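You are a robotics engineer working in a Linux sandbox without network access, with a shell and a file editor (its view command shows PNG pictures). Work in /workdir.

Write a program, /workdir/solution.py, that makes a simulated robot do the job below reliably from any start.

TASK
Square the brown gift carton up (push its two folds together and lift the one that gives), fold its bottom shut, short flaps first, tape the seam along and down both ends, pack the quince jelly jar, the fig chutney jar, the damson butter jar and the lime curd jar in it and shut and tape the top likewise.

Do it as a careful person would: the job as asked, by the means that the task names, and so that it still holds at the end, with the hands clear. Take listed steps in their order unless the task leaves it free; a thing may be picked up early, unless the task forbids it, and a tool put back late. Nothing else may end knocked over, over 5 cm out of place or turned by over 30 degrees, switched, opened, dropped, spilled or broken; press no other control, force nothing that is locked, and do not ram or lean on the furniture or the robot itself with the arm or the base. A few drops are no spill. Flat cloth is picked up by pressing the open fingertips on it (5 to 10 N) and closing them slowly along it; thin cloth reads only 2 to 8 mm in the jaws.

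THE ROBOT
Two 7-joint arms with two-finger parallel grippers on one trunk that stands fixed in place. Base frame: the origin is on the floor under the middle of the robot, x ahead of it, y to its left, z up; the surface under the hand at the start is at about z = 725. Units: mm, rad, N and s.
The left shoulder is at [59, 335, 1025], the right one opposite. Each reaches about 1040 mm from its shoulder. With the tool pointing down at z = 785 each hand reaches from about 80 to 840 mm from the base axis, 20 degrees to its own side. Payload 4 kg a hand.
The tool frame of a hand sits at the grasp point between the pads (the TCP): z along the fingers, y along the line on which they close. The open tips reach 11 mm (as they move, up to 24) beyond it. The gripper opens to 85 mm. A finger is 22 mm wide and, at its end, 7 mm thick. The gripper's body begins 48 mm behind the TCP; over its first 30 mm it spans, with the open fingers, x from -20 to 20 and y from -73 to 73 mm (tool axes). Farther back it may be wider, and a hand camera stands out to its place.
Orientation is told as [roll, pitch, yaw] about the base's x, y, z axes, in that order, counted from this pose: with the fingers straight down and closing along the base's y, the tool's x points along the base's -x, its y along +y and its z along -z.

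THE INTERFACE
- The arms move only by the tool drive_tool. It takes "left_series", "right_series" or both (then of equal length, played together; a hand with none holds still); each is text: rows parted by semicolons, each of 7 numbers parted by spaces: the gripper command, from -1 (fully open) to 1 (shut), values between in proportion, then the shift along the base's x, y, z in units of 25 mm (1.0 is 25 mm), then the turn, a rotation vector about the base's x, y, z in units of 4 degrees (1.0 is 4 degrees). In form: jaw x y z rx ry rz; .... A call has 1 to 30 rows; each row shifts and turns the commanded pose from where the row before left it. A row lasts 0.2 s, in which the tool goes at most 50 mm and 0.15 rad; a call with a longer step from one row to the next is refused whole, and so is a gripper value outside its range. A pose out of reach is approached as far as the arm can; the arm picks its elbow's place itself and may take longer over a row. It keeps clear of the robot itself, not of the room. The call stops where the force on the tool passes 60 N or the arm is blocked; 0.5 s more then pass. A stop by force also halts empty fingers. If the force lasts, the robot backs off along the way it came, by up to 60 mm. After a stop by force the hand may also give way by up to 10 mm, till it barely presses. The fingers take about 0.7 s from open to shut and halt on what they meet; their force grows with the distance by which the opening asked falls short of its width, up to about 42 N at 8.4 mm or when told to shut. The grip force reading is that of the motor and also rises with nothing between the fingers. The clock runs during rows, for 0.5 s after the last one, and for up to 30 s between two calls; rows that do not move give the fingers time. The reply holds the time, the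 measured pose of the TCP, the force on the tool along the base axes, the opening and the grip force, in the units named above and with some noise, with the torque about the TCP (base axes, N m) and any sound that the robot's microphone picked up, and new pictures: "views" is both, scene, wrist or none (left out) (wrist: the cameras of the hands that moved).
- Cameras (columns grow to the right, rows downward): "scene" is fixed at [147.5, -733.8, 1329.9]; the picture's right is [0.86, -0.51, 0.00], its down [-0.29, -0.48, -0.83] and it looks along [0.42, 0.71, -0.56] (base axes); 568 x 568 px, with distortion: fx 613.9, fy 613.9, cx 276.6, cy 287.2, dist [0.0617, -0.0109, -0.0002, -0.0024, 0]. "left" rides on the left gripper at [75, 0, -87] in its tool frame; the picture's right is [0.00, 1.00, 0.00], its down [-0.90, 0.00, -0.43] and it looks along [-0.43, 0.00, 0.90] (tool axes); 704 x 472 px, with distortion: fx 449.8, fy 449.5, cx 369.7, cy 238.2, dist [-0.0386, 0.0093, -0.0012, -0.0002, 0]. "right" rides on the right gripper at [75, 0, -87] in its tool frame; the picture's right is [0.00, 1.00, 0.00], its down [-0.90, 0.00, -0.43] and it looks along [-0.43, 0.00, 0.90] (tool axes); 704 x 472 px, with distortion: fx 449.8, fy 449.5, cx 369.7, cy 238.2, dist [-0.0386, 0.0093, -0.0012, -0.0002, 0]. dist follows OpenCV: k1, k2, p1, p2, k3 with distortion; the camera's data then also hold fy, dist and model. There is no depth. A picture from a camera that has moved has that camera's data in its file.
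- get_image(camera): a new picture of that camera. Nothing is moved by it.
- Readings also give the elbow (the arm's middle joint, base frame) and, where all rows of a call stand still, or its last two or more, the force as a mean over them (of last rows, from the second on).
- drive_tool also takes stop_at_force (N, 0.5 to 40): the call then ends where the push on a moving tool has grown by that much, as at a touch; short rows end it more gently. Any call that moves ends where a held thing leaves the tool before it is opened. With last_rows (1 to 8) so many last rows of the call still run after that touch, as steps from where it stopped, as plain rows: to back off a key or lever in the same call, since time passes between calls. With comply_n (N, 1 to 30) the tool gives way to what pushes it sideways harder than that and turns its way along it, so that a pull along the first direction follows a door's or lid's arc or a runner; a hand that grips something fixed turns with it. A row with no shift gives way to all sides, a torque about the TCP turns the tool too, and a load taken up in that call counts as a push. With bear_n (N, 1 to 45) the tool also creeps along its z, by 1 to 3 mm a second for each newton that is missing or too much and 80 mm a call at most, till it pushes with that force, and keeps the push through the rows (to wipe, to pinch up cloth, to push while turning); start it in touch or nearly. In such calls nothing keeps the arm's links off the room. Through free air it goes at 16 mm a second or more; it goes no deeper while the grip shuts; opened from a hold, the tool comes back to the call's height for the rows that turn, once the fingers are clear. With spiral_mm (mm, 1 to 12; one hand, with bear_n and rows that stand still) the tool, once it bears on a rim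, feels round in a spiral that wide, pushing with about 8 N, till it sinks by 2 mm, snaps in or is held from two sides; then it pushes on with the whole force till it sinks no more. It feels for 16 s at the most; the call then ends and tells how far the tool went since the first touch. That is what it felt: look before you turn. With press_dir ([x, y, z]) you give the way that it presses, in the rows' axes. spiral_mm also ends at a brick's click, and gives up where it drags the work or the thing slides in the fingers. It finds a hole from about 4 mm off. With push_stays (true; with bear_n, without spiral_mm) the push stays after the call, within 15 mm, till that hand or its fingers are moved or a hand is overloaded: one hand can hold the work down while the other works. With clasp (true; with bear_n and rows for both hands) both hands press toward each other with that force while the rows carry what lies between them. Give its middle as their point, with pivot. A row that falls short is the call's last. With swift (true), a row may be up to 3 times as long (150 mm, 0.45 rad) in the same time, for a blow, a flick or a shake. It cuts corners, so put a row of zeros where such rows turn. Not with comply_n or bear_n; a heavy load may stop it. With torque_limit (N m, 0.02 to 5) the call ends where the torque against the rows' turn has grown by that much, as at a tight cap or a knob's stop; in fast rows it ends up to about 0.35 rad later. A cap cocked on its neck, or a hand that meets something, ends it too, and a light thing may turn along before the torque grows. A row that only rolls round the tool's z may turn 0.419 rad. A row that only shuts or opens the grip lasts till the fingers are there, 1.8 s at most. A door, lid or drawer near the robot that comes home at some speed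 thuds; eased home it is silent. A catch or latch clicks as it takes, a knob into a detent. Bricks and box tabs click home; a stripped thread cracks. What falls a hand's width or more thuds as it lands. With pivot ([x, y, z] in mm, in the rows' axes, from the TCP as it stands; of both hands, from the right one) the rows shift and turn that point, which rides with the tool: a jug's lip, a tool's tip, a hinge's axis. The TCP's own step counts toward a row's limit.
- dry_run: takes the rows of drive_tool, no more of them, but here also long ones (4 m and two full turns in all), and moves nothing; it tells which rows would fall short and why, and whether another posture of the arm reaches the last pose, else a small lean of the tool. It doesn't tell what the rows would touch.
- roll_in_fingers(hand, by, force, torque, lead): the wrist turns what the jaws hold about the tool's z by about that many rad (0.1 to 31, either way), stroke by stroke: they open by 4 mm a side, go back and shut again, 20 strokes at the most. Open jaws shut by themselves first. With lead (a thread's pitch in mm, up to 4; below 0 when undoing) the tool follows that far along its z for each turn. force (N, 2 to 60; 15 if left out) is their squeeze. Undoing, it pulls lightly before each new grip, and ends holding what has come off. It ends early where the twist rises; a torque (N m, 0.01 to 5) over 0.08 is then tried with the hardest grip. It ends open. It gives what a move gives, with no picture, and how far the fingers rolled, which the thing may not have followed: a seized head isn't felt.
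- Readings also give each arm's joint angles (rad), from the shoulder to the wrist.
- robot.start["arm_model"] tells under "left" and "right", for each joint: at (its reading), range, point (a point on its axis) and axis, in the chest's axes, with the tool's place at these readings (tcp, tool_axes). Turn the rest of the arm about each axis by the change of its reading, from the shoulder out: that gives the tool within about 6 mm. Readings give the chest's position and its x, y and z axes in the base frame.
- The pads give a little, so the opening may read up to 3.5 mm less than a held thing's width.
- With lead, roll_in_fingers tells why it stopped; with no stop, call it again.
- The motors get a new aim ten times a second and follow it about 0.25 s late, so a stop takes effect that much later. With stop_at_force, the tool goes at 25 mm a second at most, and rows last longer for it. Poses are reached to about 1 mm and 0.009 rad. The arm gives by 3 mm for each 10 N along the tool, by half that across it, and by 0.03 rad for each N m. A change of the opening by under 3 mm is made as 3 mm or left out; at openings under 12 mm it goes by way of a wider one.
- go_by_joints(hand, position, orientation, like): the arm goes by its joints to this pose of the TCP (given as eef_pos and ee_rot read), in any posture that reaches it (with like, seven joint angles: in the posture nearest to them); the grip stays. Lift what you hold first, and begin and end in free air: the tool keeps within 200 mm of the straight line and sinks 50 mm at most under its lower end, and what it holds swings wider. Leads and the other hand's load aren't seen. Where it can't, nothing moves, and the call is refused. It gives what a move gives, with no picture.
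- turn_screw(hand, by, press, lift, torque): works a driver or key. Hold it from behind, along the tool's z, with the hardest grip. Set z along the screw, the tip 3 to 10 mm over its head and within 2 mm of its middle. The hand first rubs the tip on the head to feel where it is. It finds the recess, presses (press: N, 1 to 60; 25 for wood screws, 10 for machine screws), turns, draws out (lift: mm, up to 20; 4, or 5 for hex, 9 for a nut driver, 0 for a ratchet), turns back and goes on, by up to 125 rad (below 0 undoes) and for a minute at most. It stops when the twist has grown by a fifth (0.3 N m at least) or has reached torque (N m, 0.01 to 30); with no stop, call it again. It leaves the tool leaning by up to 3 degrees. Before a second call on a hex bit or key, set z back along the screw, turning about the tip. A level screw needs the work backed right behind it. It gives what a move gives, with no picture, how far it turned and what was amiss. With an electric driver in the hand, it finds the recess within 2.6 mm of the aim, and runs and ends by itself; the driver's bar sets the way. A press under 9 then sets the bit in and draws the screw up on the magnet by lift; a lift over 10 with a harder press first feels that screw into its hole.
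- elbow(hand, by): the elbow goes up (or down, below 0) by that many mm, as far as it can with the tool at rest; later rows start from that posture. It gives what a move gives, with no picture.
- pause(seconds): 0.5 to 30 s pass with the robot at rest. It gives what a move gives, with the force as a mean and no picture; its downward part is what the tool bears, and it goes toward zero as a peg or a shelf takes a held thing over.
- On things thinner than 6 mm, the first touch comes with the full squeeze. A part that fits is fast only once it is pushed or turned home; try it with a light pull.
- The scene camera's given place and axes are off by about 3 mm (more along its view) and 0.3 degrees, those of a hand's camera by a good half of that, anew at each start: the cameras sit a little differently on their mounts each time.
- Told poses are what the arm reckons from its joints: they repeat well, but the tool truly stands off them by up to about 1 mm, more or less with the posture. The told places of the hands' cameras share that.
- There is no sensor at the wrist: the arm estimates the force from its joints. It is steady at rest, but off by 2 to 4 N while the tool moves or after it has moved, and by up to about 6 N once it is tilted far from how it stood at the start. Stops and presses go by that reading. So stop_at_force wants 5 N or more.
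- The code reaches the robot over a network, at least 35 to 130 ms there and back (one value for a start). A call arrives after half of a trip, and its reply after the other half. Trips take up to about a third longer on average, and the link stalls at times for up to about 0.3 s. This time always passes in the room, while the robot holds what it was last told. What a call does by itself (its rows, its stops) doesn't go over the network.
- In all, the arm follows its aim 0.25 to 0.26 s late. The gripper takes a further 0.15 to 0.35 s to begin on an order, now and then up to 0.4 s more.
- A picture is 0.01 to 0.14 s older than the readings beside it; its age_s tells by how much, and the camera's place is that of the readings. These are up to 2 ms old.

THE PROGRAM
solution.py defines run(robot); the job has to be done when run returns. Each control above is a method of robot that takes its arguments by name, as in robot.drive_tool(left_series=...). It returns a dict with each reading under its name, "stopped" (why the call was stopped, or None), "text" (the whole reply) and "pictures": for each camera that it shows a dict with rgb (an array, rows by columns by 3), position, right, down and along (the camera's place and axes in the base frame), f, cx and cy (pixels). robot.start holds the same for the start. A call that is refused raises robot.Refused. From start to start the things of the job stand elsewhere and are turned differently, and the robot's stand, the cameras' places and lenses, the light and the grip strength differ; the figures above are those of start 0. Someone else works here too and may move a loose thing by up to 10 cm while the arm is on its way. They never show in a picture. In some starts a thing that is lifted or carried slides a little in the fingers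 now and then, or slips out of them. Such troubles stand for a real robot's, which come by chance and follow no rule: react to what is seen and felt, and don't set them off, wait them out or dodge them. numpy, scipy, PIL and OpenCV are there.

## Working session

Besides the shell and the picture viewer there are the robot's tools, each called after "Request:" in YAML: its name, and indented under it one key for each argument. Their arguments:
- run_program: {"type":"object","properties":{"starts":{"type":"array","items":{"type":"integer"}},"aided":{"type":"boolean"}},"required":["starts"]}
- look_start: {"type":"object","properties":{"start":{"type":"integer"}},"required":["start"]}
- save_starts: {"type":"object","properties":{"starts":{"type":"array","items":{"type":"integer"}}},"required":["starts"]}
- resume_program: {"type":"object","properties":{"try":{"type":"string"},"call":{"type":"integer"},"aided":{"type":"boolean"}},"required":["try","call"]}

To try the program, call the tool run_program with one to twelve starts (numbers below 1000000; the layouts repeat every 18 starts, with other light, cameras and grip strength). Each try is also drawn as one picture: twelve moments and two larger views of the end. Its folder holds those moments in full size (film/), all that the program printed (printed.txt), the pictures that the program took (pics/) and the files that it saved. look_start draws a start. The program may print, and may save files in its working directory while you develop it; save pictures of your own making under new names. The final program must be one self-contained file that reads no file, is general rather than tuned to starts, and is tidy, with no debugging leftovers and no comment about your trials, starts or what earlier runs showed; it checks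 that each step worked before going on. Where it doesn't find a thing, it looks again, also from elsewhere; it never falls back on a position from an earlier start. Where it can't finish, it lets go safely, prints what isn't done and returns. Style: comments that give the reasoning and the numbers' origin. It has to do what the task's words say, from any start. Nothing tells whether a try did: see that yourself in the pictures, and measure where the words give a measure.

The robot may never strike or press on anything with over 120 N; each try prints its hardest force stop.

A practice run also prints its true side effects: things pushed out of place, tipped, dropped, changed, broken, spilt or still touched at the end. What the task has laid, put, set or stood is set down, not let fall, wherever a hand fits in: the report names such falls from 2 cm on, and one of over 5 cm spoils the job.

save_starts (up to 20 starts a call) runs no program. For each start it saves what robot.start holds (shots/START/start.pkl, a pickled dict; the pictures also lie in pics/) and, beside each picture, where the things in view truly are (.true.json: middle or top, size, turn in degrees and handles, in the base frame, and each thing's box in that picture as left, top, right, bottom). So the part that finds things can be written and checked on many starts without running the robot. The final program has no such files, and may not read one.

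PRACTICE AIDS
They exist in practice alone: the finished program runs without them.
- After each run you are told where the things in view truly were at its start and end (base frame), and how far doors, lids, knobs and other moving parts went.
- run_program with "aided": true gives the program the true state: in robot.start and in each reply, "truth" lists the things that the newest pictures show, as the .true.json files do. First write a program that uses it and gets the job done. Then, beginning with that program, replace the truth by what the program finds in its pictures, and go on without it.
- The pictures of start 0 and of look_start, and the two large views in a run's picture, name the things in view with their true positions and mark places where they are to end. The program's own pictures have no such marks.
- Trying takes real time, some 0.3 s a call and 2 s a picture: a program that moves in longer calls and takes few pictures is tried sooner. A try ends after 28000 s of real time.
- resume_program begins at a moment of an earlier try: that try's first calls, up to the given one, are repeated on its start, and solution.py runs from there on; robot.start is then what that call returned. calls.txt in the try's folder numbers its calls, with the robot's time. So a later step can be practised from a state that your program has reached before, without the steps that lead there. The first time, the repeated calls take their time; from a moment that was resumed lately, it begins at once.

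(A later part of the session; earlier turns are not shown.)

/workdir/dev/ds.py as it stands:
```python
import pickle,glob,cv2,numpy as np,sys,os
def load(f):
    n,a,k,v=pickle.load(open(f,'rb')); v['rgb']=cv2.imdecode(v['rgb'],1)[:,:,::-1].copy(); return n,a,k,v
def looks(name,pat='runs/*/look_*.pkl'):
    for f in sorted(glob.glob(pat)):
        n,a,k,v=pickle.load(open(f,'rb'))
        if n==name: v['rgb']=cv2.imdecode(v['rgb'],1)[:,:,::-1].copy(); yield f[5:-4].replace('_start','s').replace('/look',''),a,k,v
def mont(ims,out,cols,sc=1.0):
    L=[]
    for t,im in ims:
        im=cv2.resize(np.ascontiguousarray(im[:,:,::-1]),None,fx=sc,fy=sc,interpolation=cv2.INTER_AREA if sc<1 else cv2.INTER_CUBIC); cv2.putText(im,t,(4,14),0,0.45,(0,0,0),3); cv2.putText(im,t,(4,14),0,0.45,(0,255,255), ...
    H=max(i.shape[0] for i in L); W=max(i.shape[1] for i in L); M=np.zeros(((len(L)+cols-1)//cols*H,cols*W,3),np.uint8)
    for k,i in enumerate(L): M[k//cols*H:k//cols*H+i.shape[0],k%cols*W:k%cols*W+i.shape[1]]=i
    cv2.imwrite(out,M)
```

Request:
run_program:
  starts: [31,2,120,121,122,123,124,125]
  aided: true

```text
start 31: the program ran to its end; ended at 441 s after 183 calls; force stops 0; side effects: none; picture: runs/060_start31/film.png
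truly, at the start (base frame, mm): brown gift carton middle [535.0, -37.0, 727.0], turned -84.0 degrees; quince jelly jar middle [429.0, 274.0, 760.0], turned -110.0 degrees; brown gift carton inside top [493.0, -41.0, 798.0], turned -84.0 degrees; fig chutney jar middle [417.0, 189.0, 760.0], turned -101.0 degrees; damson butter jar middle [518.0, 261.0, 760.0], turned -92.0 degrees; lime curd jar middle [506.0, 176.0, 760.0], turned -83.0 degrees; brown gift carton left bottom flap middle [453.0, -20.0, 733.0], turned to 0.0 degrees (shut 90.0, open 0.0); brown gift carton front bottom flap middle [452.0, -45.0, 727.0], turned to 0.0 degrees (shut 90.0, open 0.0); brown gift carton left wall middle [533.0, -12.0, 733.0], turned to 2.0 degrees (shut 90.0, open 0.0); yellow jar tray middle [468.0, 225.0, 731.0], turned -98.0 degrees; brown gift carton back bottom flap middle [466.0, -185.0, 736.0], turned to 0.0 degrees (shut 90.0, open 0.0); teal shorts middle [660.0, 513.0, 761.0], its own corners (two of the hem, then the upper outer ends) [[621.0, 465.0, 730.0], [731.0, 485.0, 730.0], [748.0, 462.0, 754.0], [618.0, 422.0, 734.0]], the middle of its top edge [746.0, 505.0, 774.0], 20% lying open; brown gift carton back wall middle [549.0, -176.0, 736.0], turned to 178.0 degrees (shut 90.0, open 0.0); brown gift carton left top flap middle [612.0, -4.0, 733.0], turned to 0.0 degrees (shut 90.0, open 0.0); brown gift carton front top flap middle [618.0, -29.0, 727.0], turned to 0.0 degrees (shut 90.0, open 0.0); shallow washing tub middle [670.0, 515.0, 743.0], turned 0.0 degrees
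truly, at the end (base frame, mm): brown gift carton middle [440.0, -220.0, 844.0], turned 0.0 degrees; quince jelly jar middle [429.0, 274.0, 760.0], turned -110.0 degrees; brown gift carton inside top [440.0, -148.0, 886.0], turned 0.0 degrees; fig chutney jar middle [417.0, 189.0, 760.0], turned -101.0 degrees; damson butter jar middle [518.0, 261.0, 760.0], turned -92.0 degrees; lime curd jar middle [506.0, 176.0, 760.0], turned -83.0 degrees; brown gift carton back bottom flap middle [499.0, -89.0, 928.0], turned to 0.1 degrees (shut 90.0, open 0.0); brown gift carton right bottom flap middle [566.0, -156.0, 924.0], turned to -0.0 degrees (shut 90.0, open 0.0); brown gift carton back wall middle [499.0, -89.0, 844.0], turned to 114.9 degrees (shut 90.0, open 0.0); brown gift carton front bottom flap middle [440.0, -219.0, 928.0], turned to 1.4 degrees (shut 90.0, open 0.0); brown gift carton left bottom flap middle [372.0, -154.0, 924.0], turned to -0.0 degrees (shut 90.0, open 0.0); yellow jar tray middle [468.0, 225.0, 731.0], turned -98.0 degrees; brown gift carton left wall middle [372.0, -154.0, 844.0], turned to 65.1 degrees (shut 90.0, open 0.0); brown gift carton back top flap middle [499.0, -89.0, 760.0], turned to -0.5 degrees (shut 90.0, open 0.0); brown gift carton right wall middle [566.0, -156.0, 844.0], turned to 65.1 degrees (shut 90.0, open 0.0); brown gift carton left top flap middle [372.0, -154.0, 764.0], turned to -0.0 degrees (shut 90.0, open 0.0)
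truly, parts that move: brown gift carton left bottom flap turns from 90 (shut) to 0 (open) degrees: 0 at the start, 0 to 0 on the way, -0 at the end; brown gift carton front bottom flap turns from 90 (shut) to 0 (open) degrees: 0 at the start, -0.6 to 1.4 on the way, 1.4 at the end; brown gift carton left wall turns from 90 (shut) to 0 (open) degrees: 2 at the start, 2 to 124.2 on the way, 65.1 at the end; brown gift carton back bottom flap turns from 90 (shut) to 0 (open) degrees: 0 at the start, -3.2 to 0.1 on the way, 0.1 at the end; brown gift carton back wall turns from 90 (shut) to 0 (open) degrees: 178 at the start, 55.8 to 178 on the way, 114.9 at the end; brown gift carton left top flap turns from 90 (shut) to 0 (open) degrees: 0 at the start, 0 to 0 on the way, -0 at the end; brown gift carton front top flap turns from 90 (shut) to 0 (open) degrees: 0 at the start, 0 to 0.4 on the way, 0.4 at the end; brown gift carton right wall turns from 90 (shut) to 0 (open) degrees: 2 at the start, 2 to 67.8 on the way, 65.1 at the end
stand it bottom up: the right hand missed the flap
stand it bottom up: the opened carton is not to be seen
stand it bottom up: the opened carton is not to be seen
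stand it bottom up: the opened carton is not to be seen
stand it bottom up: the opened carton is not to be seen
stand it bottom up: the opened carton is not to be seen
Not done: stand it bottom up; shut and tape the bottom; turn the carton over; spread its top flaps; pack the quince jelly jar; pack the fig chutney jar; pack the damson butter jar; pack the lime curd jar; shut and tape the top

start 2: the program ran to its end; ended at 887 s after 393 calls; force stops 1, the hardest at 65 N; side effects: none; picture: runs/060_start2/film.png
truly, at the start (base frame, mm): brown gift carton middle [513.0, -157.0, 727.0], turned 177.0 degrees; quince jelly jar middle [432.0, 168.0, 760.0], turned 179.0 degrees; brown gift carton inside top [515.0, -115.0, 798.0], turned 177.0 degrees; fig chutney jar middle [347.0, 153.0, 760.0], turned -172.0 degrees; damson butter jar middle [448.0, 80.0, 760.0], turned -163.0 degrees; lime curd jar middle [364.0, 64.0, 760.0], turned -154.0 degrees; brown gift carton left top flap middle [535.0, -238.0, 733.0], turned to 0.0 degrees (shut 90.0, open 0.0); brown gift carton left wall middle [538.0, -158.0, 733.0], turned to 2.0 degrees (shut 90.0, open 0.0); brown gift carton front top flap middle [509.0, -241.0, 727.0], turned to 0.0 degrees (shut 90.0, open 0.0); yellow jar tray middle [398.0, 116.0, 731.0], turned -169.0 degrees; brown gift carton back top flap middle [369.0, -234.0, 736.0], turned to 0.0 degrees (shut 90.0, open 0.0); brown gift carton back wall middle [373.0, -150.0, 736.0], turned to 178.0 degrees (shut 90.0, open 0.0); brown gift carton left bottom flap middle [542.0, -78.0, 733.0], turned to 0.0 degrees (shut 90.0, open 0.0); brown gift carton front bottom flap middle [517.0, -73.0, 727.0], turned to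 0.0 degrees (shut 90.0, open 0.0); brown gift carton back bottom flap middle [377.0, -66.0, 736.0], turned to 0.0 degrees (shut 90.0, open 0.0); parcel leaflet middle [830.0, -250.0, 858.0], turned -90.0 degrees
truly, at the end (base frame, mm): brown gift carton middle [280.0, -175.0, 844.0], turned -89.0 degrees; quince jelly jar middle [432.0, 168.0, 760.0], turned 179.0 degrees; brown gift carton inside top [352.0, -173.0, 886.0], turned -89.0 degrees; fig chutney jar middle [347.0, 153.0, 760.0], turned -172.0 degrees; damson butter jar middle [448.0, 80.0, 760.0], turned -163.0 degrees; lime curd jar middle [364.0, 64.0, 760.0], turned -154.0 degrees; brown gift carton front bottom flap middle [304.0, -174.0, 918.0], turned to 42.4 degrees (shut 90.0, open 0.0); brown gift carton back bottom flap middle [395.0, -178.0, 914.0], turned to 52.3 degrees (shut 90.0, open 0.0); brown gift carton right bottom flap middle [354.0, -237.0, 889.0], turned to 88.6 degrees (shut 90.0, open 0.0); brown gift carton left bottom flap middle [349.0, -115.0, 889.0], turned to 88.3 degrees (shut 90.0, open 0.0); brown gift carton right wall middle [354.0, -273.0, 844.0], turned to 87.5 degrees (shut 90.0, open 0.0); brown gift carton back wall middle [423.0, -178.0, 844.0], turned to 92.5 degrees (shut 90.0, open 0.0); brown gift carton left wall middle [350.0, -79.0, 844.0], turned to 87.5 degrees (shut 90.0, open 0.0); yellow jar tray middle [398.0, 116.0, 731.0], turned -169.0 degrees; brown gift carton right top flap middle [354.0, -273.0, 764.0], turned to 0.3 degrees (shut 90.0, open 0.0); brown gift carton left top flap middle [350.0, -79.0, 764.0], turned to -0.0 degrees (shut 90.0, open 0.0)
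truly, parts that move: brown gift carton left top flap turns from 90 (shut) to 0 (open) degrees: 0 at the start, 0 to 0 on the way, -0 at the end; brown gift carton left wall turns from 90 (shut) to 0 (open) degrees: 2 at the start, 2 to 135 on the way, 87.5 at the end; brown gift carton front top flap turns from 90 (shut) to 0 (open) degrees: 0 at the start, -6.9 to 3.4 on the way, -0.9 at the end; brown gift carton back top flap turns from 90 (shut) to 0 (open) degrees: 0 at the start, 0 to 12.7 on the way, 1.1 at the end; brown gift carton back wall turns from 90 (shut) to 0 (open) degrees: 178 at the start, 45 to 178 on the way, 92.5 at the end; brown gift carton left bottom flap turns from 90 (shut) to 0 (open) degrees: 0 at the start, 0 to 99.5 on the way, 88.3 at the end; brown gift carton front bottom flap turns from 90 (shut) to 0 (open) degrees: 0 at the start, -1.5 to 90.6 on the way, 42.4 at the end; brown gift carton back bottom flap turns from 90 (shut) to 0 (open) degrees: 0 at the start, -4 to 90.3 on the way, 52.3 at the end
shut and tape the bottom: what was carried left the hand
shut and tape the bottom: the tape does not run all the way
shut and tape the bottom: a move was stopped: stopped in row 5 (left hand): the force on the tool passed its limit at 65 N (the readings are from after the stop); the commanded pose is now the measured one
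shut and tape the bottom: the carton's bottom is not to be seen
shut and tape the bottom: the carton's bottom is not to be seen
shut and tape the bottom: the carton's bottom is not to be seen
Not done: shut and tape the bottom; turn the carton over; spread its top flaps; pack the quince jelly jar; pack the fig chutney jar; pack the damson butter jar; pack the lime curd jar; shut and tape the top

start 120: the program ran to its end; ended at 1145 s after 535 calls; force stops 0; side effects: none; picture: runs/060_start120/film.png
truly, at the start (base frame, mm): brown gift carton middle [588.0, -136.0, 727.0], turned -113.0 degrees; quince jelly jar middle [519.0, 85.0, 760.0], turned 36.0 degrees; brown gift carton inside top [549.0, -120.0, 798.0], turned -113.0 degrees; fig chutney jar middle [577.0, 149.0, 760.0], turned 45.0 degrees; damson butter jar middle [452.0, 145.0, 760.0], turned 54.0 degrees; lime curd jar middle [509.0, 209.0, 760.0], turned 63.0 degrees; yellow jar tray middle [514.0, 147.0, 731.0], turned 48.0 degrees; brown gift carton back bottom flap middle [456.0, -232.0, 736.0], turned to 0.0 degrees (shut 90.0, open 0.0); brown gift carton right bottom flap middle [449.0, -256.0, 729.0], turned to -0.0 degrees (shut 90.0, open 0.0); brown gift carton front bottom flap middle [511.0, -103.0, 727.0], turned to 0.0 degrees (shut 90.0, open 0.0); brown gift carton left bottom flap middle [524.0, -82.0, 733.0], turned to 0.0 degrees (shut 90.0, open 0.0); brown gift carton back wall middle [533.0, -265.0, 736.0], turned to 178.0 degrees (shut 90.0, open 0.0); brown gift carton right wall middle [523.0, -288.0, 729.0], turned to 2.0 degrees (shut 90.0, open 0.0); brown gift carton left wall middle [598.0, -113.0, 733.0], turned to 2.0 degrees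 (shut 90.0, open 0.0); teal shorts middle [710.0, 413.0, 761.0], its own corners (two of the hem, then the upper outer ends) [[671.0, 365.0, 730.0], [781.0, 385.0, 730.0], [798.0, 362.0, 754.0], [668.0, 322.0, 734.0]], the middle of its top edge [796.0, 405.0, 774.0], 20% lying open; brown gift carton back top flap middle [610.0, -298.0, 736.0], turned to 0.0 degrees (shut 90.0, open 0.0)
truly, at the end (base frame, mm): brown gift carton middle [485.0, -273.0, 775.0], turned 180.0 degrees; lime curd jar middle [438.0, -202.0, 763.0], turned 56.0 degrees; brown gift carton front top flap middle [485.0, -237.0, 823.0], turned to 90.3 degrees (shut 90.0, open 0.0); red tape gun middle [534.0, -455.0, 754.0], turned -27.0 degrees; brown gift carton left top flap middle [544.0, -203.0, 819.0], turned to 89.9 degrees (shut 90.0, open 0.0); brown gift carton right top flap middle [421.0, -199.0, 819.0], turned to 89.9 degrees (shut 90.0, open 0.0); yellow jar tray middle [514.0, 147.0, 731.0], turned 48.0 degrees; brown gift carton back top flap middle [479.0, -165.0, 823.0], turned to 90.3 degrees (shut 90.0, open 0.0); brown gift carton right wall middle [385.0, -201.0, 775.0], turned to 87.3 degrees (shut 90.0, open 0.0); brown gift carton left wall middle [579.0, -201.0, 775.0], turned to 87.3 degrees (shut 90.0, open 0.0); brown gift carton back wall middle [479.0, -129.0, 775.0], turned to 92.7 degrees (shut 90.0, open 0.0)
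truly, parts that move: brown gift carton back bottom flap turns from 90 (shut) to 0 (open) degrees: 0 at the start, -4.1 to 90.3 on the way, 90 at the end; brown gift carton right bottom flap turns from 90 (shut) to 0 (open) degrees: -0 at the start, -7.2 to 99.4 on the way, 89.7 at the end; brown gift carton front bottom flap turns from 90 (shut) to 0 (open) degrees: 0 at the start, -1.5 to 90.6 on the way, 90 at the end; brown gift carton left bottom flap turns from 90 (shut) to 0 (open) degrees: 0 at the start, 0 to 98.3 on the way, 89.7 at the end; brown gift carton back wall turns from 90 (shut) to 0 (open) degrees: 178 at the start, 45 to 178 on the way, 92.7 at the end; brown gift carton right wall turns from 90 (shut) to 0 (open) degrees: 2 at the start, 2 to 135 on the way, 87.3 at the end; brown gift carton left wall turns from 90 (shut) to 0 (open) degrees: 2 at the start, 2 to 135 on the way, 87.3 at the end; brown gift carton back top flap turns from 90 (shut) to 0 (open) degrees: 0 at the start, -64.5 to 90.3 on the way, 90.3 at the end
The carton is packed, shut and taped.

start 121: the program ran to its end; ended at 485 s after 207 calls; force stops 0; side effects: none; picture: runs/060_start121/film.png
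truly, at the start (base frame, mm): brown gift carton middle [535.0, -37.0, 727.0], turned -84.0 degrees; quince jelly jar middle [429.0, 274.0, 760.0], turned -110.0 degrees; brown gift carton inside top [493.0, -41.0, 798.0], turned -84.0 degrees; fig chutney jar middle [417.0, 189.0, 760.0], turned -101.0 degrees; damson butter jar middle [518.0, 261.0, 760.0], turned -92.0 degrees; lime curd jar middle [506.0, 176.0, 760.0], turned -83.0 degrees; brown gift carton left bottom flap middle [453.0, -20.0, 733.0], turned to 0.0 degrees (shut 90.0, open 0.0); brown gift carton front bottom flap middle [452.0, -45.0, 727.0], turned to 0.0 degrees (shut 90.0, open 0.0); brown gift carton left wall middle [533.0, -12.0, 733.0], turned to 2.0 degrees (shut 90.0, open 0.0); brown gift carton back bottom flap middle [466.0, -185.0, 736.0], turned to 0.0 degrees (shut 90.0, open 0.0); brown gift carton back wall middle [549.0, -176.0, 736.0], turned to 178.0 degrees (shut 90.0, open 0.0); brown gift carton right bottom flap middle [472.0, -209.0, 729.0], turned to -0.0 degrees (shut 90.0, open 0.0); brown gift carton left top flap middle [612.0, -4.0, 733.0], turned to 0.0 degrees (shut 90.0, open 0.0); brown gift carton right wall middle [552.0, -201.0, 729.0], turned to 2.0 degrees (shut 90.0, open 0.0); brown gift carton front top flap middle [618.0, -29.0, 727.0], turned to 0.0 degrees (shut 90.0, open 0.0); brown gift carton back top flap middle [633.0, -168.0, 736.0], turned to 0.0 degrees (shut 90.0, open 0.0)
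truly, at the end (base frame, mm): brown gift carton middle [442.0, -222.0, 844.0], turned 0.0 degrees; quince jelly jar middle [429.0, 274.0, 760.0], turned -110.0 degrees; brown gift carton inside top [442.0, -150.0, 886.0], turned 0.0 degrees; fig chutney jar middle [417.0, 189.0, 760.0], turned -101.0 degrees; damson butter jar middle [518.0, 261.0, 760.0], turned -92.0 degrees; lime curd jar middle [506.0, 176.0, 760.0], turned -83.0 degrees; brown gift carton back bottom flap middle [500.0, -90.0, 928.0], turned to -0.6 degrees (shut 90.0, open 0.0); brown gift carton right bottom flap middle [568.0, -157.0, 924.0], turned to -0.0 degrees (shut 90.0, open 0.0); brown gift carton front bottom flap middle [442.0, -221.0, 928.0], turned to 1.2 degrees (shut 90.0, open 0.0); brown gift carton back wall middle [500.0, -91.0, 844.0], turned to 115.0 degrees (shut 90.0, open 0.0); brown gift carton left bottom flap middle [374.0, -156.0, 924.0], turned to 0.0 degrees (shut 90.0, open 0.0); yellow jar tray middle [468.0, 225.0, 731.0], turned -98.0 degrees; brown gift carton left wall middle [374.0, -156.0, 844.0], turned to 65.0 degrees (shut 90.0, open 0.0); brown gift carton right wall middle [568.0, -157.0, 844.0], turned to 65.0 degrees (shut 90.0, open 0.0); brown gift carton back top flap middle [500.0, -91.0, 760.0], turned to -0.3 degrees (shut 90.0, open 0.0); brown gift carton left top flap middle [374.0, -156.0, 764.0], turned to 0.0 degrees (shut 90.0, open 0.0)
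truly, parts that move: brown gift carton left bottom flap turns from 90 (shut) to 0 (open) degrees: 0 at the start, 0 to 0 on the way, 0 at the end; brown gift carton front bottom flap turns from 90 (shut) to 0 (open) degrees: 0 at the start, -1 to 1.2 on the way, 1.2 at the end; brown gift carton left wall turns from 90 (shut) to 0 (open) degrees: 2 at the start, 2 to 124 on the way, 65 at the end; brown gift carton back bottom flap turns from 90 (shut) to 0 (open) degrees: 0 at the start, -3.1 to 0.1 on the way, -0.6 at the end; brown gift carton back wall turns from 90 (shut) to 0 (open) degrees: 178 at the start, 56 to 178 on the way, 115 at the end; brown gift carton right bottom flap turns from 90 (shut) to 0 (open) degrees: -0 at the start, -0 to -0 on the way, -0 at the end; brown gift carton left top flap turns from 90 (shut) to 0 (open) degrees: 0 at the start, 0 to 0 on the way, 0 at the end; brown gift carton right wall turns from 90 (shut) to 0 (open) degrees: 2 at the start, 2 to 124 on the way, 65 at the end
stand it bottom up: the right hand missed the flap
stand it bottom up: the opened carton is not to be seen
stand it bottom up: the opened carton is not to be seen
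stand it bottom up: the opened carton is not to be seen
stand it bottom up: the opened carton is not to be seen
stand it bottom up: the opened carton is not to be seen
Not done: stand it bottom up; shut and tape the bottom; turn the carton over; spread its top flaps; pack the quince jelly jar; pack the fig chutney jar; pack the damson butter jar; pack the lime curd jar; shut and tape the top

start 122: the program ran to its end; ended at 1160 s after 540 calls; force stops 0; side effects: none; picture: runs/060_start122/film.png
truly, at the start (base frame, mm): brown gift carton middle [498.0, -177.0, 727.0], turned -99.0 degrees; quince jelly jar middle [485.0, 128.0, 760.0], turned -90.0 degrees; brown gift carton inside top [456.0, -171.0, 798.0], turned -99.0 degrees; fig chutney jar middle [503.0, 44.0, 760.0], turned -81.0 degrees; damson butter jar middle [573.0, 147.0, 760.0], turned -72.0 degrees; lime curd jar middle [591.0, 63.0, 760.0], turned -63.0 degrees; yellow jar tray middle [538.0, 95.0, 731.0], turned -78.0 degrees; brown gift carton back wall middle [476.0, -315.0, 736.0], turned to 178.0 degrees (shut 90.0, open 0.0); brown gift carton back bottom flap middle [393.0, -302.0, 736.0], turned to 0.0 degrees (shut 90.0, open 0.0); brown gift carton back top flap middle [558.0, -329.0, 736.0], turned to 0.0 degrees (shut 90.0, open 0.0); brown gift carton left wall middle [502.0, -152.0, 733.0], turned to 2.0 degrees (shut 90.0, open 0.0); brown gift carton left bottom flap middle [423.0, -140.0, 733.0], turned to 0.0 degrees (shut 90.0, open 0.0); brown gift carton front bottom flap middle [415.0, -164.0, 727.0], turned to 0.0 degrees (shut 90.0, open 0.0); brown gift carton left top flap middle [581.0, -165.0, 733.0], turned to 0.0 degrees (shut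 90.0, open 0.0); brown gift carton front top flap middle [581.0, -191.0, 727.0], turned to 0.0 degrees (shut 90.0, open 0.0); teal shorts middle [710.0, 413.0, 761.0], its own corners (two of the hem, then the upper outer ends) [[671.0, 365.0, 730.0], [781.0, 385.0, 730.0], [798.0, 362.0, 754.0], [668.0, 322.0, 734.0]], the middle of its top edge [796.0, 405.0, 774.0], 20% lying open
truly, at the end (base frame, mm): brown gift carton middle [482.0, -272.0, 775.0], turned 180.0 degrees; lime curd jar middle [433.0, -200.0, 763.0], turned -63.0 degrees; brown gift carton front top flap middle [482.0, -236.0, 823.0], turned to 90.3 degrees (shut 90.0, open 0.0); red tape gun middle [523.0, -517.0, 754.0], turned -3.0 degrees; brown gift carton left top flap middle [540.0, -202.0, 819.0], turned to 90.0 degrees (shut 90.0, open 0.0); brown gift carton right top flap middle [418.0, -198.0, 819.0], turned to 90.0 degrees (shut 90.0, open 0.0); yellow jar tray middle [538.0, 95.0, 731.0], turned -78.0 degrees; brown gift carton back top flap middle [476.0, -164.0, 823.0], turned to 90.3 degrees (shut 90.0, open 0.0); brown gift carton left wall middle [576.0, -200.0, 775.0], turned to 87.3 degrees (shut 90.0, open 0.0); brown gift carton right wall middle [382.0, -200.0, 775.0], turned to 87.3 degrees (shut 90.0, open 0.0); brown gift carton back wall middle [476.0, -128.0, 775.0], turned to 92.7 degrees (shut 90.0, open 0.0); brown gift carton back bottom flap middle [476.0, -164.0, 727.0], turned to 90.0 degrees (shut 90.0, open 0.0)
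truly, parts that move: brown gift carton back wall turns from 90 (shut) to 0 (open) degrees: 178 at the start, 45 to 178 on the way, 92.7 at the end; brown gift carton back bottom flap turns from 90 (shut) to 0 (open) degrees: 0 at the start, -4.3 to 90.3 on the way, 90 at the end; brown gift carton back top flap turns from 90 (shut) to 0 (open) degrees: 0 at the start, -63.3 to 90.3 on the way, 90.3 at the end; brown gift carton left wall turns from 90 (shut) to 0 (open) degrees: 2 at the start, 2 to 135 on the way, 87.3 at the end; brown gift carton left bottom flap turns from 90 (shut) to 0 (open) degrees: 0 at the start, 0 to 96.5 on the way, 89.7 at the end; brown gift carton front bottom flap turns from 90 (shut) to 0 (open) degrees: 0 at the start, -1.5 to 90.5 on the way, 90 at the end; brown gift carton left top flap turns from 90 (shut) to 0 (open) degrees: 0 at the start, 0 to 100.4 on the way, 90 at the end; brown gift carton front top flap turns from 90 (shut) to 0 (open) degrees: 0 at the start, -65.3 to 90.6 on the way, 90.3 at the end
The carton is packed, shut and taped.

start 123: the program ran to its end; ended at 795 s after 342 calls; force stops 0; side effects: none; picture: runs/060_start123/film.png
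truly, at the start (base frame, mm): brown gift carton middle [444.0, -229.0, 727.0], turned -91.0 degrees; quince jelly jar middle [600.0, -14.0, 760.0], turned 96.0 degrees; brown gift carton inside top [402.0, -228.0, 798.0], turned -91.0 degrees; fig chutney jar middle [574.0, 68.0, 760.0], turned 105.0 degrees; damson butter jar middle [514.0, -41.0, 760.0], turned 114.0 degrees; lime curd jar middle [488.0, 40.0, 760.0], turned 123.0 degrees; yellow jar tray middle [544.0, 13.0, 731.0], turned 108.0 degrees; brown gift carton back wall middle [441.0, -369.0, 736.0], turned to 178.0 degrees (shut 90.0, open 0.0); brown gift carton back bottom flap middle [357.0, -367.0, 736.0], turned to 0.0 degrees (shut 90.0, open 0.0); teal shorts middle [610.0, 363.0, 761.0], its own corners (two of the hem, then the upper outer ends) [[571.0, 315.0, 730.0], [681.0, 335.0, 730.0], [698.0, 312.0, 754.0], [568.0, 272.0, 734.0]], the middle of its top edge [696.0, 355.0, 774.0], 20% lying open; brown gift carton back top flap middle [524.0, -371.0, 736.0], turned to 0.0 degrees (shut 90.0, open 0.0); brown gift carton left wall middle [444.0, -204.0, 733.0], turned to 2.0 degrees (shut 90.0, open 0.0); brown gift carton front bottom flap middle [360.0, -227.0, 727.0], turned to 0.0 degrees (shut 90.0, open 0.0); brown gift carton left bottom flap middle [365.0, -202.0, 733.0], turned to 0.0 degrees (shut 90.0, open 0.0); shallow washing tub middle [620.0, 365.0, 743.0], turned 0.0 degrees; brown gift carton front top flap middle [528.0, -231.0, 727.0], turned to 0.0 degrees (shut 90.0, open 0.0)
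truly, at the end (base frame, mm): brown gift carton middle [460.0, -288.0, 844.0], turned -1.0 degrees; quince jelly jar middle [600.0, -14.0, 760.0], turned 96.0 degrees; fig chutney jar middle [574.0, 68.0, 760.0], turned 105.0 degrees; damson butter jar middle [514.0, -41.0, 760.0], turned 114.0 degrees; lime curd jar middle [488.0, 40.0, 760.0], turned 123.0 degrees; brown gift carton front bottom flap middle [460.0, -260.0, 914.0], turned to 52.1 degrees (shut 90.0, open 0.0); brown gift carton back bottom flap middle [464.0, -172.0, 914.0], turned to 52.1 degrees (shut 90.0, open 0.0); brown gift carton left bottom flap middle [401.0, -216.0, 890.0], turned to 87.7 degrees (shut 90.0, open 0.0); brown gift carton right bottom flap middle [523.0, -216.0, 890.0], turned to 87.8 degrees (shut 90.0, open 0.0); brown gift carton left wall middle [365.0, -215.0, 844.0], turned to 88.8 degrees (shut 90.0, open 0.0); brown gift carton back wall middle [464.0, -144.0, 844.0], turned to 91.2 degrees (shut 90.0, open 0.0); brown gift carton left top flap middle [365.0, -215.0, 764.0], turned to -0.0 degrees (shut 90.0, open 0.0); brown gift carton front top flap middle [460.0, -287.0, 760.0], turned to 0.8 degrees (shut 90.0, open 0.0); brown gift carton back top flap middle [464.0, -145.0, 760.0], turned to 1.5 degrees (shut 90.0, open 0.0); yellow jar tray middle [544.0, 13.0, 731.0], turned 108.0 degrees; red tape gun middle [632.0, -530.0, 752.0], turned -33.0 degrees
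truly, parts that move: brown gift carton back wall turns from 90 (shut) to 0 (open) degrees: 178 at the start, 45 to 178 on the way, 91.2 at the end; brown gift carton back bottom flap turns from 90 (shut) to 0 (open) degrees: 0 at the start, -2.7 to 90.3 on the way, 52.1 at the end; brown gift carton back top flap turns from 90 (shut) to 0 (open) degrees: 0 at the start, -0.4 to 2.2 on the way, 1.5 at the end; brown gift carton left wall turns from 90 (shut) to 0 (open) degrees: 2 at the start, 2 to 135 on the way, 88.8 at the end; brown gift carton front bottom flap turns from 90 (shut) to 0 (open) degrees: 0 at the start, -1.5 to 90.6 on the way, 52.1 at the end; brown gift carton left bottom flap turns from 90 (shut) to 0 (open) degrees: 0 at the start, 0 to 98.2 on the way, 87.7 at the end; brown gift carton front top flap turns from 90 (shut) to 0 (open) degrees: 0 at the start, 0 to 2.4 on the way, 0.8 at the end; brown gift carton left top flap turns from 90 (shut) to 0 (open) degrees: 0 at the start, 0 to 0 on the way, -0 at the end
shut and tape the bottom: what was carried left the hand
shut and tape the bottom: the tape gun is not to be seen
shut and tape the bottom: the tape gun is not to be seen
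shut and tape the bottom: the tape gun is not to be seen
shut and tape the bottom: the tape gun is not to be seen
shut and tape the bottom: the tape gun is not to be seen
Not done: shut and tape the bottom; turn the carton over; spread its top flaps; pack the quince jelly jar; pack the fig chutney jar; pack the damson butter jar; pack the lime curd jar; shut and tape the top

start 124: the program ran to its end; ended at 1177 s after 544 calls; force stops 0; side effects: none; picture: runs/060_start124/film.png
truly, at the start (base frame, mm): brown gift carton middle [530.0, -128.0, 727.0], turned -87.0 degrees; quince jelly jar middle [549.0, 172.0, 760.0], turned -97.0 degrees; brown gift carton inside top [487.0, -130.0, 798.0], turned -87.0 degrees; fig chutney jar middle [556.0, 86.0, 760.0], turned -88.0 degrees; damson butter jar middle [638.0, 180.0, 760.0], turned -79.0 degrees; lime curd jar middle [646.0, 94.0, 760.0], turned -70.0 degrees; teal shorts middle [660.0, 463.0, 761.0], its own corners (two of the hem, then the upper outer ends) [[621.0, 415.0, 730.0], [731.0, 435.0, 730.0], [748.0, 412.0, 754.0], [618.0, 372.0, 734.0]], the middle of its top edge [746.0, 455.0, 774.0], 20% lying open; brown gift carton back wall middle [536.0, -268.0, 736.0], turned to 178.0 degrees (shut 90.0, open 0.0); yellow jar tray middle [597.0, 133.0, 731.0], turned -85.0 degrees; brown gift carton back bottom flap middle [452.0, -271.0, 736.0], turned to 0.0 degrees (shut 90.0, open 0.0); brown gift carton left wall middle [528.0, -103.0, 733.0], turned to 2.0 degrees (shut 90.0, open 0.0); brown gift carton front bottom flap middle [446.0, -131.0, 727.0], turned to 0.0 degrees (shut 90.0, open 0.0); shallow washing tub middle [670.0, 465.0, 743.0], turned 0.0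 degrees; brown gift carton left bottom flap middle [449.0, -106.0, 733.0], turned to 0.0 degrees (shut 90.0, open 0.0); brown gift carton back top flap middle [620.0, -264.0, 736.0], turned to 0.0 degrees (shut 90.0, open 0.0); brown gift carton front top flap middle [613.0, -124.0, 727.0], turned to 0.0 degrees (shut 90.0, open 0.0)
truly, at the end (base frame, mm): brown gift carton middle [482.0, -274.0, 775.0], turned 180.0 degrees; lime curd jar middle [433.0, -205.0, 763.0], turned -70.0 degrees; brown gift carton front top flap middle [482.0, -239.0, 823.0], turned to 90.3 degrees (shut 90.0, open 0.0); red tape gun middle [466.0, -473.0, 754.0], turned 5.0 degrees; brown gift carton left top flap middle [540.0, -204.0, 819.0], turned to 90.0 degrees (shut 90.0, open 0.0); brown gift carton right top flap middle [418.0, -201.0, 819.0], turned to 90.0 degrees (shut 90.0, open 0.0); brown gift carton back top flap middle [476.0, -166.0, 823.0], turned to 90.3 degrees (shut 90.0, open 0.0); yellow jar tray middle [597.0, 133.0, 731.0], turned -85.0 degrees; brown gift carton left wall middle [576.0, -202.0, 775.0], turned to 87.3 degrees (shut 90.0, open 0.0); brown gift carton right wall middle [382.0, -202.0, 775.0], turned to 87.3 degrees (shut 90.0, open 0.0); brown gift carton back wall middle [476.0, -131.0, 775.0], turned to 92.7 degrees (shut 90.0, open 0.0); brown gift carton back bottom flap middle [476.0, -166.0, 727.0], turned to 90.0 degrees (shut 90.0, open 0.0)
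truly, parts that move: brown gift carton back wall turns from 90 (shut) to 0 (open) degrees: 178 at the start, 45 to 178 on the way, 92.7 at the end; brown gift carton back bottom flap turns from 90 (shut) to 0 (open) degrees: 0 at the start, -3.6 to 90.3 on the way, 90 at the end; brown gift carton left wall turns from 90 (shut) to 0 (open) degrees: 2 at the start, 2 to 135 on the way, 87.3 at the end; brown gift carton front bottom flap turns from 90 (shut) to 0 (open) degrees: 0 at the start, -1.5 to 90.6 on the way, 90 at the end; brown gift carton left bottom flap turns from 90 (shut) to 0 (open) degrees: 0 at the start, 0 to 98.5 on the way, 89.7 at the end; brown gift carton back top flap turns from 90 (shut) to 0 (open) degrees: 0 at the start, -64.7 to 90.3 on the way, 90.3 at the end; brown gift carton front top flap turns from 90 (shut) to 0 (open) degrees: 0 at the start, -67.1 to 90.6 on the way, 90.3 at the end; brown gift carton right wall turns from 90 (shut) to 0 (open) degrees: 2 at the start, 2 to 135 on the way, 87.3 at the end
The carton is packed, shut and taped.

start 125: the program ran to its end; ended at 1182 s after 523 calls; force stops 0; side effects: none; picture: runs/060_start125/film.png
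truly, at the start (base frame, mm): brown gift carton middle [478.0, -160.0, 727.0], turned -97.0 degrees; quince jelly jar middle [424.0, 155.0, 760.0], turned -123.0 degrees; brown gift carton inside top [436.0, -154.0, 798.0], turned -97.0 degrees; fig chutney jar middle [393.0, 75.0, 760.0], turned -114.0 degrees; damson butter jar middle [508.0, 123.0, 760.0], turned -105.0 degrees; lime curd jar middle [476.0, 42.0, 760.0], turned -96.0 degrees; yellow jar tray middle [450.0, 99.0, 731.0], turned -111.0 degrees; brown gift carton back wall middle [460.0, -298.0, 736.0], turned to 178.0 degrees (shut 90.0, open 0.0); brown gift carton left wall middle [481.0, -135.0, 733.0], turned to 2.0 degrees (shut 90.0, open 0.0); brown gift carton back top flap middle [543.0, -309.0, 736.0], turned to 0.0 degrees (shut 90.0, open 0.0); brown gift carton left top flap middle [560.0, -145.0, 733.0], turned to 0.0 degrees (shut 90.0, open 0.0); brown gift carton front top flap middle [561.0, -171.0, 727.0], turned to 0.0 degrees (shut 90.0, open 0.0); brown gift carton right wall middle [457.0, -324.0, 729.0], turned to 2.0 degrees (shut 90.0, open 0.0); brown gift carton right top flap middle [536.0, -334.0, 729.0], turned to -0.0 degrees (shut 90.0, open 0.0); brown gift carton back bottom flap middle [377.0, -288.0, 736.0], turned to 0.0 degrees (shut 90.0, open 0.0); brown gift carton left bottom flap middle [402.0, -124.0, 733.0], turned to 0.0 degrees (shut 90.0, open 0.0)
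truly, at the end (base frame, mm): brown gift carton middle [482.0, -271.0, 775.0], turned 180.0 degrees; lime curd jar middle [433.0, -198.0, 763.0], turned -97.0 degrees; brown gift carton front top flap middle [482.0, -235.0, 823.0], turned to 90.3 degrees (shut 90.0, open 0.0); brown gift carton left top flap middle [540.0, -200.0, 819.0], turned to 89.9 degrees (shut 90.0, open 0.0); brown gift carton right top flap middle [417.0, -197.0, 819.0], turned to 90.0 degrees (shut 90.0, open 0.0); red tape gun middle [488.0, -572.0, 754.0], turned 8.0 degrees; yellow jar tray middle [450.0, 99.0, 731.0], turned -111.0 degrees; brown gift carton back top flap middle [475.0, -163.0, 823.0], turned to 90.3 degrees (shut 90.0, open 0.0); brown gift carton left wall middle [575.0, -199.0, 775.0], turned to 87.3 degrees (shut 90.0, open 0.0); brown gift carton right wall middle [382.0, -199.0, 775.0], turned to 87.3 degrees (shut 90.0, open 0.0); brown gift carton back wall middle [475.0, -127.0, 775.0], turned to 92.7 degrees (shut 90.0, open 0.0); teal shorts middle [660.0, 363.0, 761.0], its own corners (two of the hem, then the upper outer ends) [[621.0, 315.0, 730.0], [731.0, 335.0, 730.0], [748.0, 312.0, 754.0], [618.0, 272.0, 734.0]], the middle of its top edge [746.0, 355.0, 774.0], 20% lying open; brown gift carton back bottom flap middle [475.0, -163.0, 727.0], turned to 90.0 degrees (shut 90.0, open 0.0)
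truly, parts that move: brown gift carton back wall turns from 90 (shut) to 0 (open) degrees: 178 at the start, 45 to 178 on the way, 92.7 at the end; brown gift carton left wall turns from 90 (shut) to 0 (open) degrees: 2 at the start, 2 to 135 on the way, 87.3 at the end; brown gift carton back top flap turns from 90 (shut) to 0 (open) degrees: 0 at the start, -64.8 to 90.3 on the way, 90.3 at the end; brown gift carton left top flap turns from 90 (shut) to 0 (open) degrees: 0 at the start, 0 to 98.8 on the way, 89.9 at the end; brown gift carton front top flap turns from 90 (shut) to 0 (open) degrees: 0 at the start, -65.2 to 90.6 on the way, 90.3 at the end; brown gift carton right wall turns from 90 (shut) to 0 (open) degrees: 2 at the start, 2 to 135 on the way, 87.3 at the end; brown gift carton right top flap turns from 90 (shut) to 0 (open) degrees: -0 at the start, -0 to 98.6 on the way, 90 at the end; brown gift carton back bottom flap turns from 90 (shut) to 0 (open) degrees: 0 at the start, -3.1 to 90.4 on the way, 90 at the end
The carton is packed, shut and taped.
```

```bash
cd /workdir; awk '/== \(.stand_up/{f=1} f' runs/060_start31/log.txt | head -22 | cut -c1-260; echo; awk '/== \(.stand_up/{f=1} f' runs/060_start122/log.txt | head -16 | cut -c1-200; grep -E '^(7[0-9]) ' runs/060_start31/joints.txt
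```

```text
== ('stand_up', None) 61
[62] 138 rest:859 L(450,150,1080) F1,1,0 w0.0 R*(480,-431,1080) F1,1,-2 w84.7 Ty0.1
[63] 139 rest:859 L(450,150,1080) F0,1,-0 w0.0 R*(480,-430,1080) F-1,0,-2 w84.7 Ty-0.12
[64] 140 rest:860 L*(450,150,1080) F0,1,-0 w0.0 R(480,-430,1080) F-1,0,-2 w84.7 Ty-0.16
[65] 141 rest:860 L*(450,150,1080) F0,1,-0 w0.0 R(480,-430,1080) F-1,0,-2 w84.7 Ty-0.15
[66] 143 look_at_tube:919 L(450,150,1080) F-1,1,0 w0.0 R*(503,-202,1139) F1,-0,-0 w84.7 Ty-0.1
#10 find_tube [503.2, -171.9, 827.5] 0.2 corner 44 0.7 ERR [-0.8, 1.6, 3.5] -0.4
[67] 146 stand_up:1032 L(450,150,1080) F-1,-1,0 w0.0 R*(479,-431,1079) F0,-0,-1 w84.7 Ty0.0
[68] 147 stand_up:1032 L(450,150,1080) F0,0,0 w0.0 R*(480,-430,1080) F0,0,-1 w84.7 Ty0.05
[69] 153 stand_up:1041 L*(350,-182,827) F-1,1,2 w59.7 R(480,-430,1080) F-1,-0,-0 w84.7 Ty-0.04
[70] 156 stand_up:1042 L*(411,-183,827) F0,1,2 w59.7 R(480,-430,1080) F-1,-0,-0 w84.7 Ty-0.05
[71] 158 stand_up:1042 L*(411,-183,827) F0,1,2 w3.4 R(480,-430,1080) F-1,-0,-0 w84.7 Ty-0.04
[72] 164 stand_up:1065 L*(530,-241,1012) F2,2,-0 w3.4 R(480,-430,1080) F0,-1,-0 w84.7 Ty-0.06
[73] 166 stand_up:1076 L(530,-241,1012) F1,2,-1 w3.4 R*(435,-223,1081) F1,-0,-1 w54.7 Ty-0.01
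[74] 167 stand_up:1077 L(539,-229,996) F6,18,-20 w3.4 R*(439,-190,1022) F-6,-16,24 w56.2 Ty-1.1
[75] 169 stand_up:1078 L(522,-229,995) F-10,18,-16 w3.4 R*(446,-193,1020) F10,-18,18 w0.0 Ty-0.32
== ('let_go', None) 75
[76] 172 let_go:867 L(539,-235,1009) F10,6,-5 w3.4 R*(452,-203,1031) F-8,-4,5 w38.4 Ty-0.36 right hand out of reach, approached as far as the arm can: row 1 (row 1: the arm can't take that pose from this posture; short by 0.0 mm and 0.087 rad
[77] 173 let_go:867 L(531,-241,1012) F1,-1,-1 w3.4 R*(429,-225,1079) F0,0,-1 w39.9 Ty-0.05
[78] 175 let_go:867 L(531,-241,1012) F1,-1,-1 w3.4 R*(464,-461,1082) F-1,1,-1 w39.9 Ty0.05
[79] 178 set_down:1051 L*(508,-89,961) F-1,1,0 w3.4 R(464,-461,1082) F-0,0,-2 w39.9 Ty0.08
[80] 181 set_down:1052 L*(508,-90,945) F-1,2,2 w3.4 R(464,-461,1082) F-0,0,-1 w39.9 Ty0.13 stopped in row 7 (left hand): the force on the tool changed by as much as was asked; the commanded pose now lies on the row's line, as far along as th

== ('stand_up', None) 62
[63] 133 rest:859 L(450,150,1080) F0,-1,0 w0.0 R*(480,-431,1080) F2,1,-2 w85.0 Ty0.07
[64] 135 rest:859 L(450,150,1080) F0,-0,-1 w0.0 R*(480,-430,1080) F-1,0,-0 w85.0 Ty-0.18
[65] 136 rest:860 L*(450,150,1080) F0,-0,-1 w0.0 R(480,-430,1080) F-1,-0,-1 w85.0 Ty-0.16
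[66] 136 rest:860 L*(450,150,1080) F0,-0,-1 w0.0 R(480,-430,1080) F-1,-0,-1 w85.0 Ty-0.18
[67] 138 look_at_tube:919 L(450,150,1080) F0,-0,0 w0.0 R*(523,-244,1139) F2,0,-1 w85.0 Ty0.12
#10 find_tube [522.8, -212.8, 857.8] -0.7 corner 66 0.93 ERR [0.8, 0.7, -0.2] -0.1
[68] 141 stand_up:1032 L(450,150,1080) F0,-0,0 w0.0 R*(480,-429,1080) F0,1,-2 w85.0 Ty-0.16
[69] 144 stand_up:1032 L(450,150,1080) F-0,-0,0 w0.0 R*(480,-431,1080) F0,-0,-0 w85.0 Ty-0.04
[70] 150 stand_up:1041 L*(370,-221,858) F-3,0,2 w59.8 R(480,-430,1080) F0,-0,-0 w85.0 Ty-0.11
[71] 153 stand_up:1042 L*(430,-222,858) F-3,1,1 w59.8 R(480,-430,1080) F0,0,-0 w85.0 Ty-0.1
[72] 156 stand_up:1042 L*(430,-222,858) F-3,1,1 w3.5 R(480,-430,1080) F0,-0,-0 w85.0 Ty-0.12
[73] 161 stand_up:1065 L*(531,-240,1012) F-1,1,0 w3.5 R(480,-430,1080) F0,-0,-1 w85.0 Ty-0.13
[74] 163 stand_up:1076 L(530,-240,1012) F-1,0,1 w3.5 R*(403,-263,1081) F2,1,-2 w55.3 Ty0.1
[75] 164 stand_up:1077 L(530,-240,1012) F-1,1,1 w3.5 R*(403,-222,1012) F2,1,-2 w55.3 Ty-0.01
[76] 167 stand_up:1078 L(532,-240,1012) F2,-0,0 w3.5 R*(402,-222,1011) F-2,2,-1 w3.5 Ty0.02
70 stand_up:1042 76,76,12,120,151,99,-108 -55,32,-72,79,30,90,76
71 stand_up:1042 76,76,12,120,151,99,-108 -55,32,-72,79,30,90,76
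72 stand_up:1065 12,58,-65,64,27,45,35 -55,32,-72,79,30,90,76
73 stand_up:1076 12,58,-65,63,27,46,34 -61,33,-86,95,6,70,67
74 stand_up:1077 9,60,-67,66,28,43,38 -55,34,-81,104,8,56,65
75 stand_up:1078 9,59,-67,68,28,42,37 -54,36,-80,103,8,56,65
76 let_go:867 11,59,-66,62,27,47,36 -58,35,-82,103,7,55,66
77 let_go:867 12,58,-65,63,27,46,34 -68,32,-90,100,4,64,68
78 let_go:867 12,58,-65,63,27,46,34 -61,32,-74,80,30,91,80
79 set_down:1051 81,36,31,96,38,33,-87 -61,32,-74,80,30,90,79
```

View /workdir/runs/060_start123/film.png

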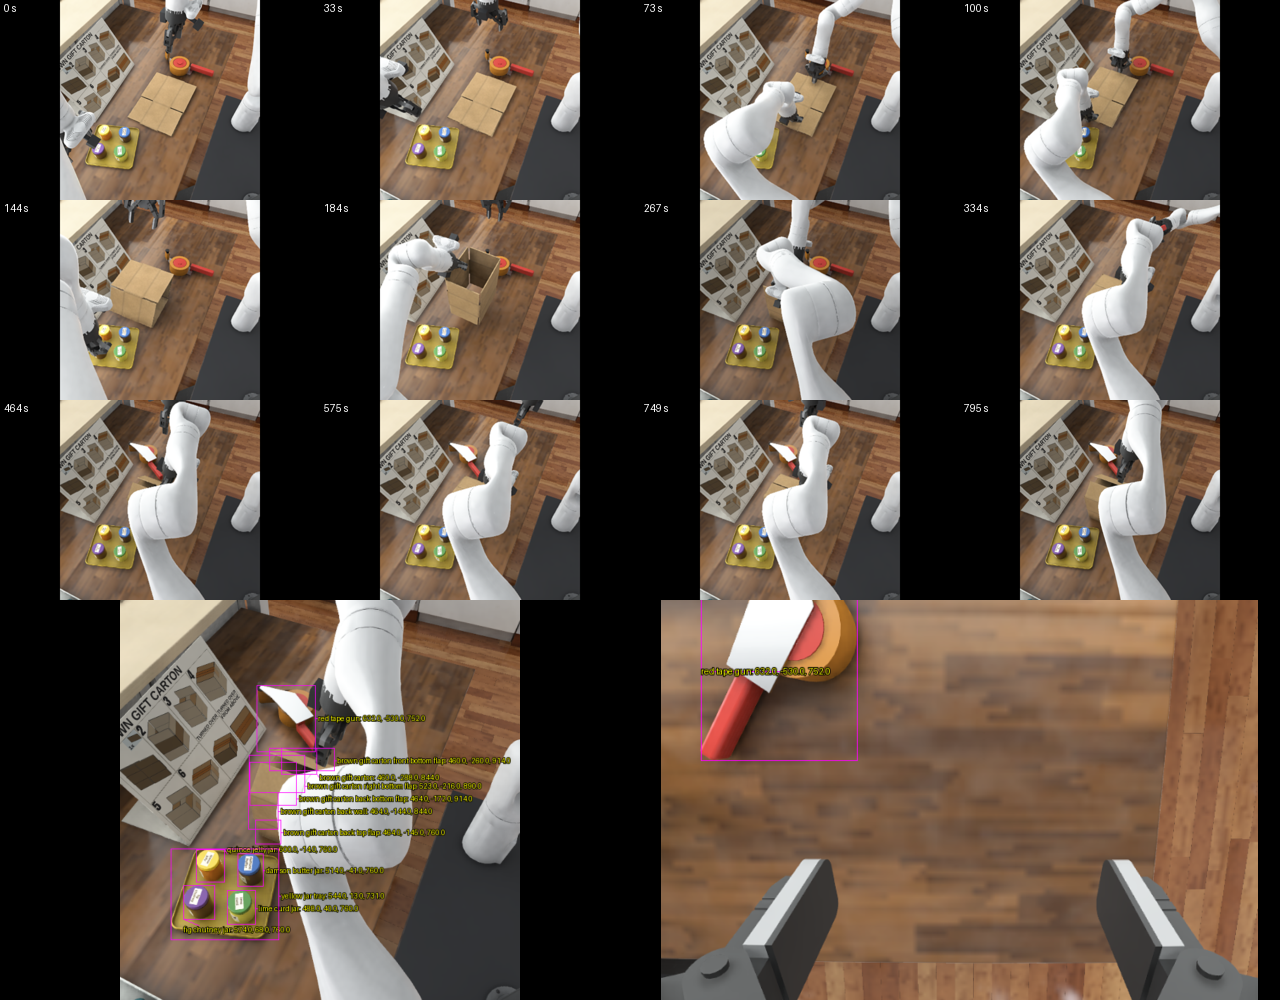

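```bash
cd /workdir; cat > dev/v1.py <<'E'
exec(open('/workdir/dev/ds.py').read())
import sys
ims=[]
for a in sys.argv[3:]:
    r,s,n=a.split(':'); f=f'/workdir/runs/{r}_start{s}/look_{int(n):02d}.pkl'; ims.append((a,load(f)[3]['rgb']))
mont(ims,'/workdir/tmp/m.png',int(sys.argv[1]),float(sys.argv[2]))
E
python dev/v1.py 2 0.7 060:31:9 060:31:10 060:121:10 060:122:10; awk '/== \(.square_up/{f=1} f' runs/060_start31/log.txt | sed -n '40,56p' | cut -c1-200; grep -n 'left the tool' runs/060_start{2,123}/log.txt runs/059_start78/log.txt runs/05[567]*/log.txt| grep -E 'take_gun|pack|roll' | cut -c1-220
```

```text
[49] 112 push_folds:1019 L*(503,55,860) F0,4,-1 w0.0 R*(504,-225,858) F1,-2,-1 w0.0 Ty-0.19
[50] 113 push_folds:1019 L*(503,33,874) F1,3,0 w0.0 R*(504,-211,870) F-0,-2,-0 w0.0 Ty-0.43
[51] 115 push_folds:1019 L*(503,16,879) F0,3,-1 w0.0 R*(504,-194,878) F0,-2,-2 w0.0 Ty-0.26
[52] 118 push_folds:1019 L*(503,48,823) F1,1,-0 w0.0 R*(503,-209,879) F1,-1,1 w0.0 Ty0.09
[53] 120 push_folds:1019 L*(503,53,771) F1,1,1 w0.0 R*(503,-223,880) F-1,0,1 w0.0 Ty-0.25
[54] 122 push_folds:1019 L*(504,43,755) F-0,2,5 w0.0 R*(503,-262,868) F-0,0,1 w0.0 Ty-0.08
[55] 125 push_folds:1019 L*(503,43,753) F2,-0,2 w0.0 R*(504,-297,848) F0,1,0 w0.0 Ty0.0
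[56] 127 push_folds:1022 L*(503,83,973) F2,2,1 w0.0 R*(503,-339,1068) F0,0,-2 w0.0 Ty-0.08
[57] 128 rest:859 L(503,83,973) F2,2,1 w0.0 R*(480,-429,1080) F1,1,0 w0.0 Ty0.28
[58] 129 rest:859 L(503,83,973) F2,1,0 w0.0 R*(480,-430,1080) F1,1,-1 w0.0 Ty0.26
[59] 131 rest:860 L*(451,150,1080) F1,1,0 w0.0 R(480,-430,1080) F1,0,0 w0.0 Ty0.09
[60] 133 rest:860 L*(450,150,1080) F-0,2,-0 w0.0 R(480,-430,1080) F0,1,-0 w0.0 Ty0.11
[61] 135 look_at_tube:919 L(450,150,1080) F-0,1,1 w0.0 R*(503,-181,1140) F-0,-1,-0 w84.7 Ty-0.2
#9 find_tube [503.2, -171.5, 828.0] 0.2 corner 45 0.7 ERR [-0.8, 2.0, 4.0] -0.4
== ('stand_up', None) 61
[62] 138 rest:859 L(450,150,1080) F1,1,0 w0.0 R*(480,-431,1080) F1,1,-2 w84.7 Ty0.1
[63] 139 rest:859 L(450,150,1080) F0,1,-0 w0.0 R*(480,-430,1080) F-1,0,-2 w84.7 Ty-0.12
runs/060_start2/log.txt:190:[161] 374 roll_tape:1271 L(423,-204,920) F-1,2,6 w49.6 R*(673,-272,1138) F-2,3,4 w0.0 Ty-0.08 heard: thud stopped in row 8 (right hand): the held thing left the tool; the commanded pose is now
runs/060_start123/log.txt:170:[142] 336 take_gun:1225 L(407,-222,920) F-0,-0,6 w50.8 R*(499,-424,1049) F3,0,-2 w0.0 Ty0.41 heard: thud stopped in row 8 (right hand): the held thing left the tool; the commanded pose is no
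runs/055_start2/log.txt:403:[340] 830 pack:1300 L*(363,63,924) F-0,1,-2 w45.2 R(480,-430,1080) F-2,0,-1 w85.2 Ty-0.38 stopped in row 5 (left hand): the held thing left the tool; the commanded pose is now the measured one
runs/056_start27/log.txt:171:[140] 337 take_gun:1148 L(409,-203,919) F-1,-0,5 w50.8 R*(516,-415,896) F-2,-3,-3 w0.0 Ty-0.02 stopped in row 29 (right hand): the held thing left the tool; the commanded pose is now the meas
runs/056_start34/log.txt:360:[281] 630 take_gun:1148 L(398,-193,918) F0,-0,8 w50.9 R*(558,-419,938) F2,0,-1 w0.0 Ty0.04 stopped in row 30 (right hand): the held thing left the tool; the commanded pose is now the measured
runs/057_start69/log.txt:309:[264] 650 pack:1359 L*(602,-15,907) F0,-0,-0 w45.0 R(480,-430,1080) F1,1,-0 w85.2 Ty0.03 stopped in row 4 (left hand): the held thing left the tool; the commanded pose is now the measured one
runs/057_start78/log.txt:457:[386] 921 take_gun:1162 L(416,-203,851) F-0,-0,6 w48.8 R*(438,-568,796) F-2,-0,-2 w0.0 Ty-0.35 stopped in row 11 (right hand): the held thing left the tool; the commanded pose is now the meas
```

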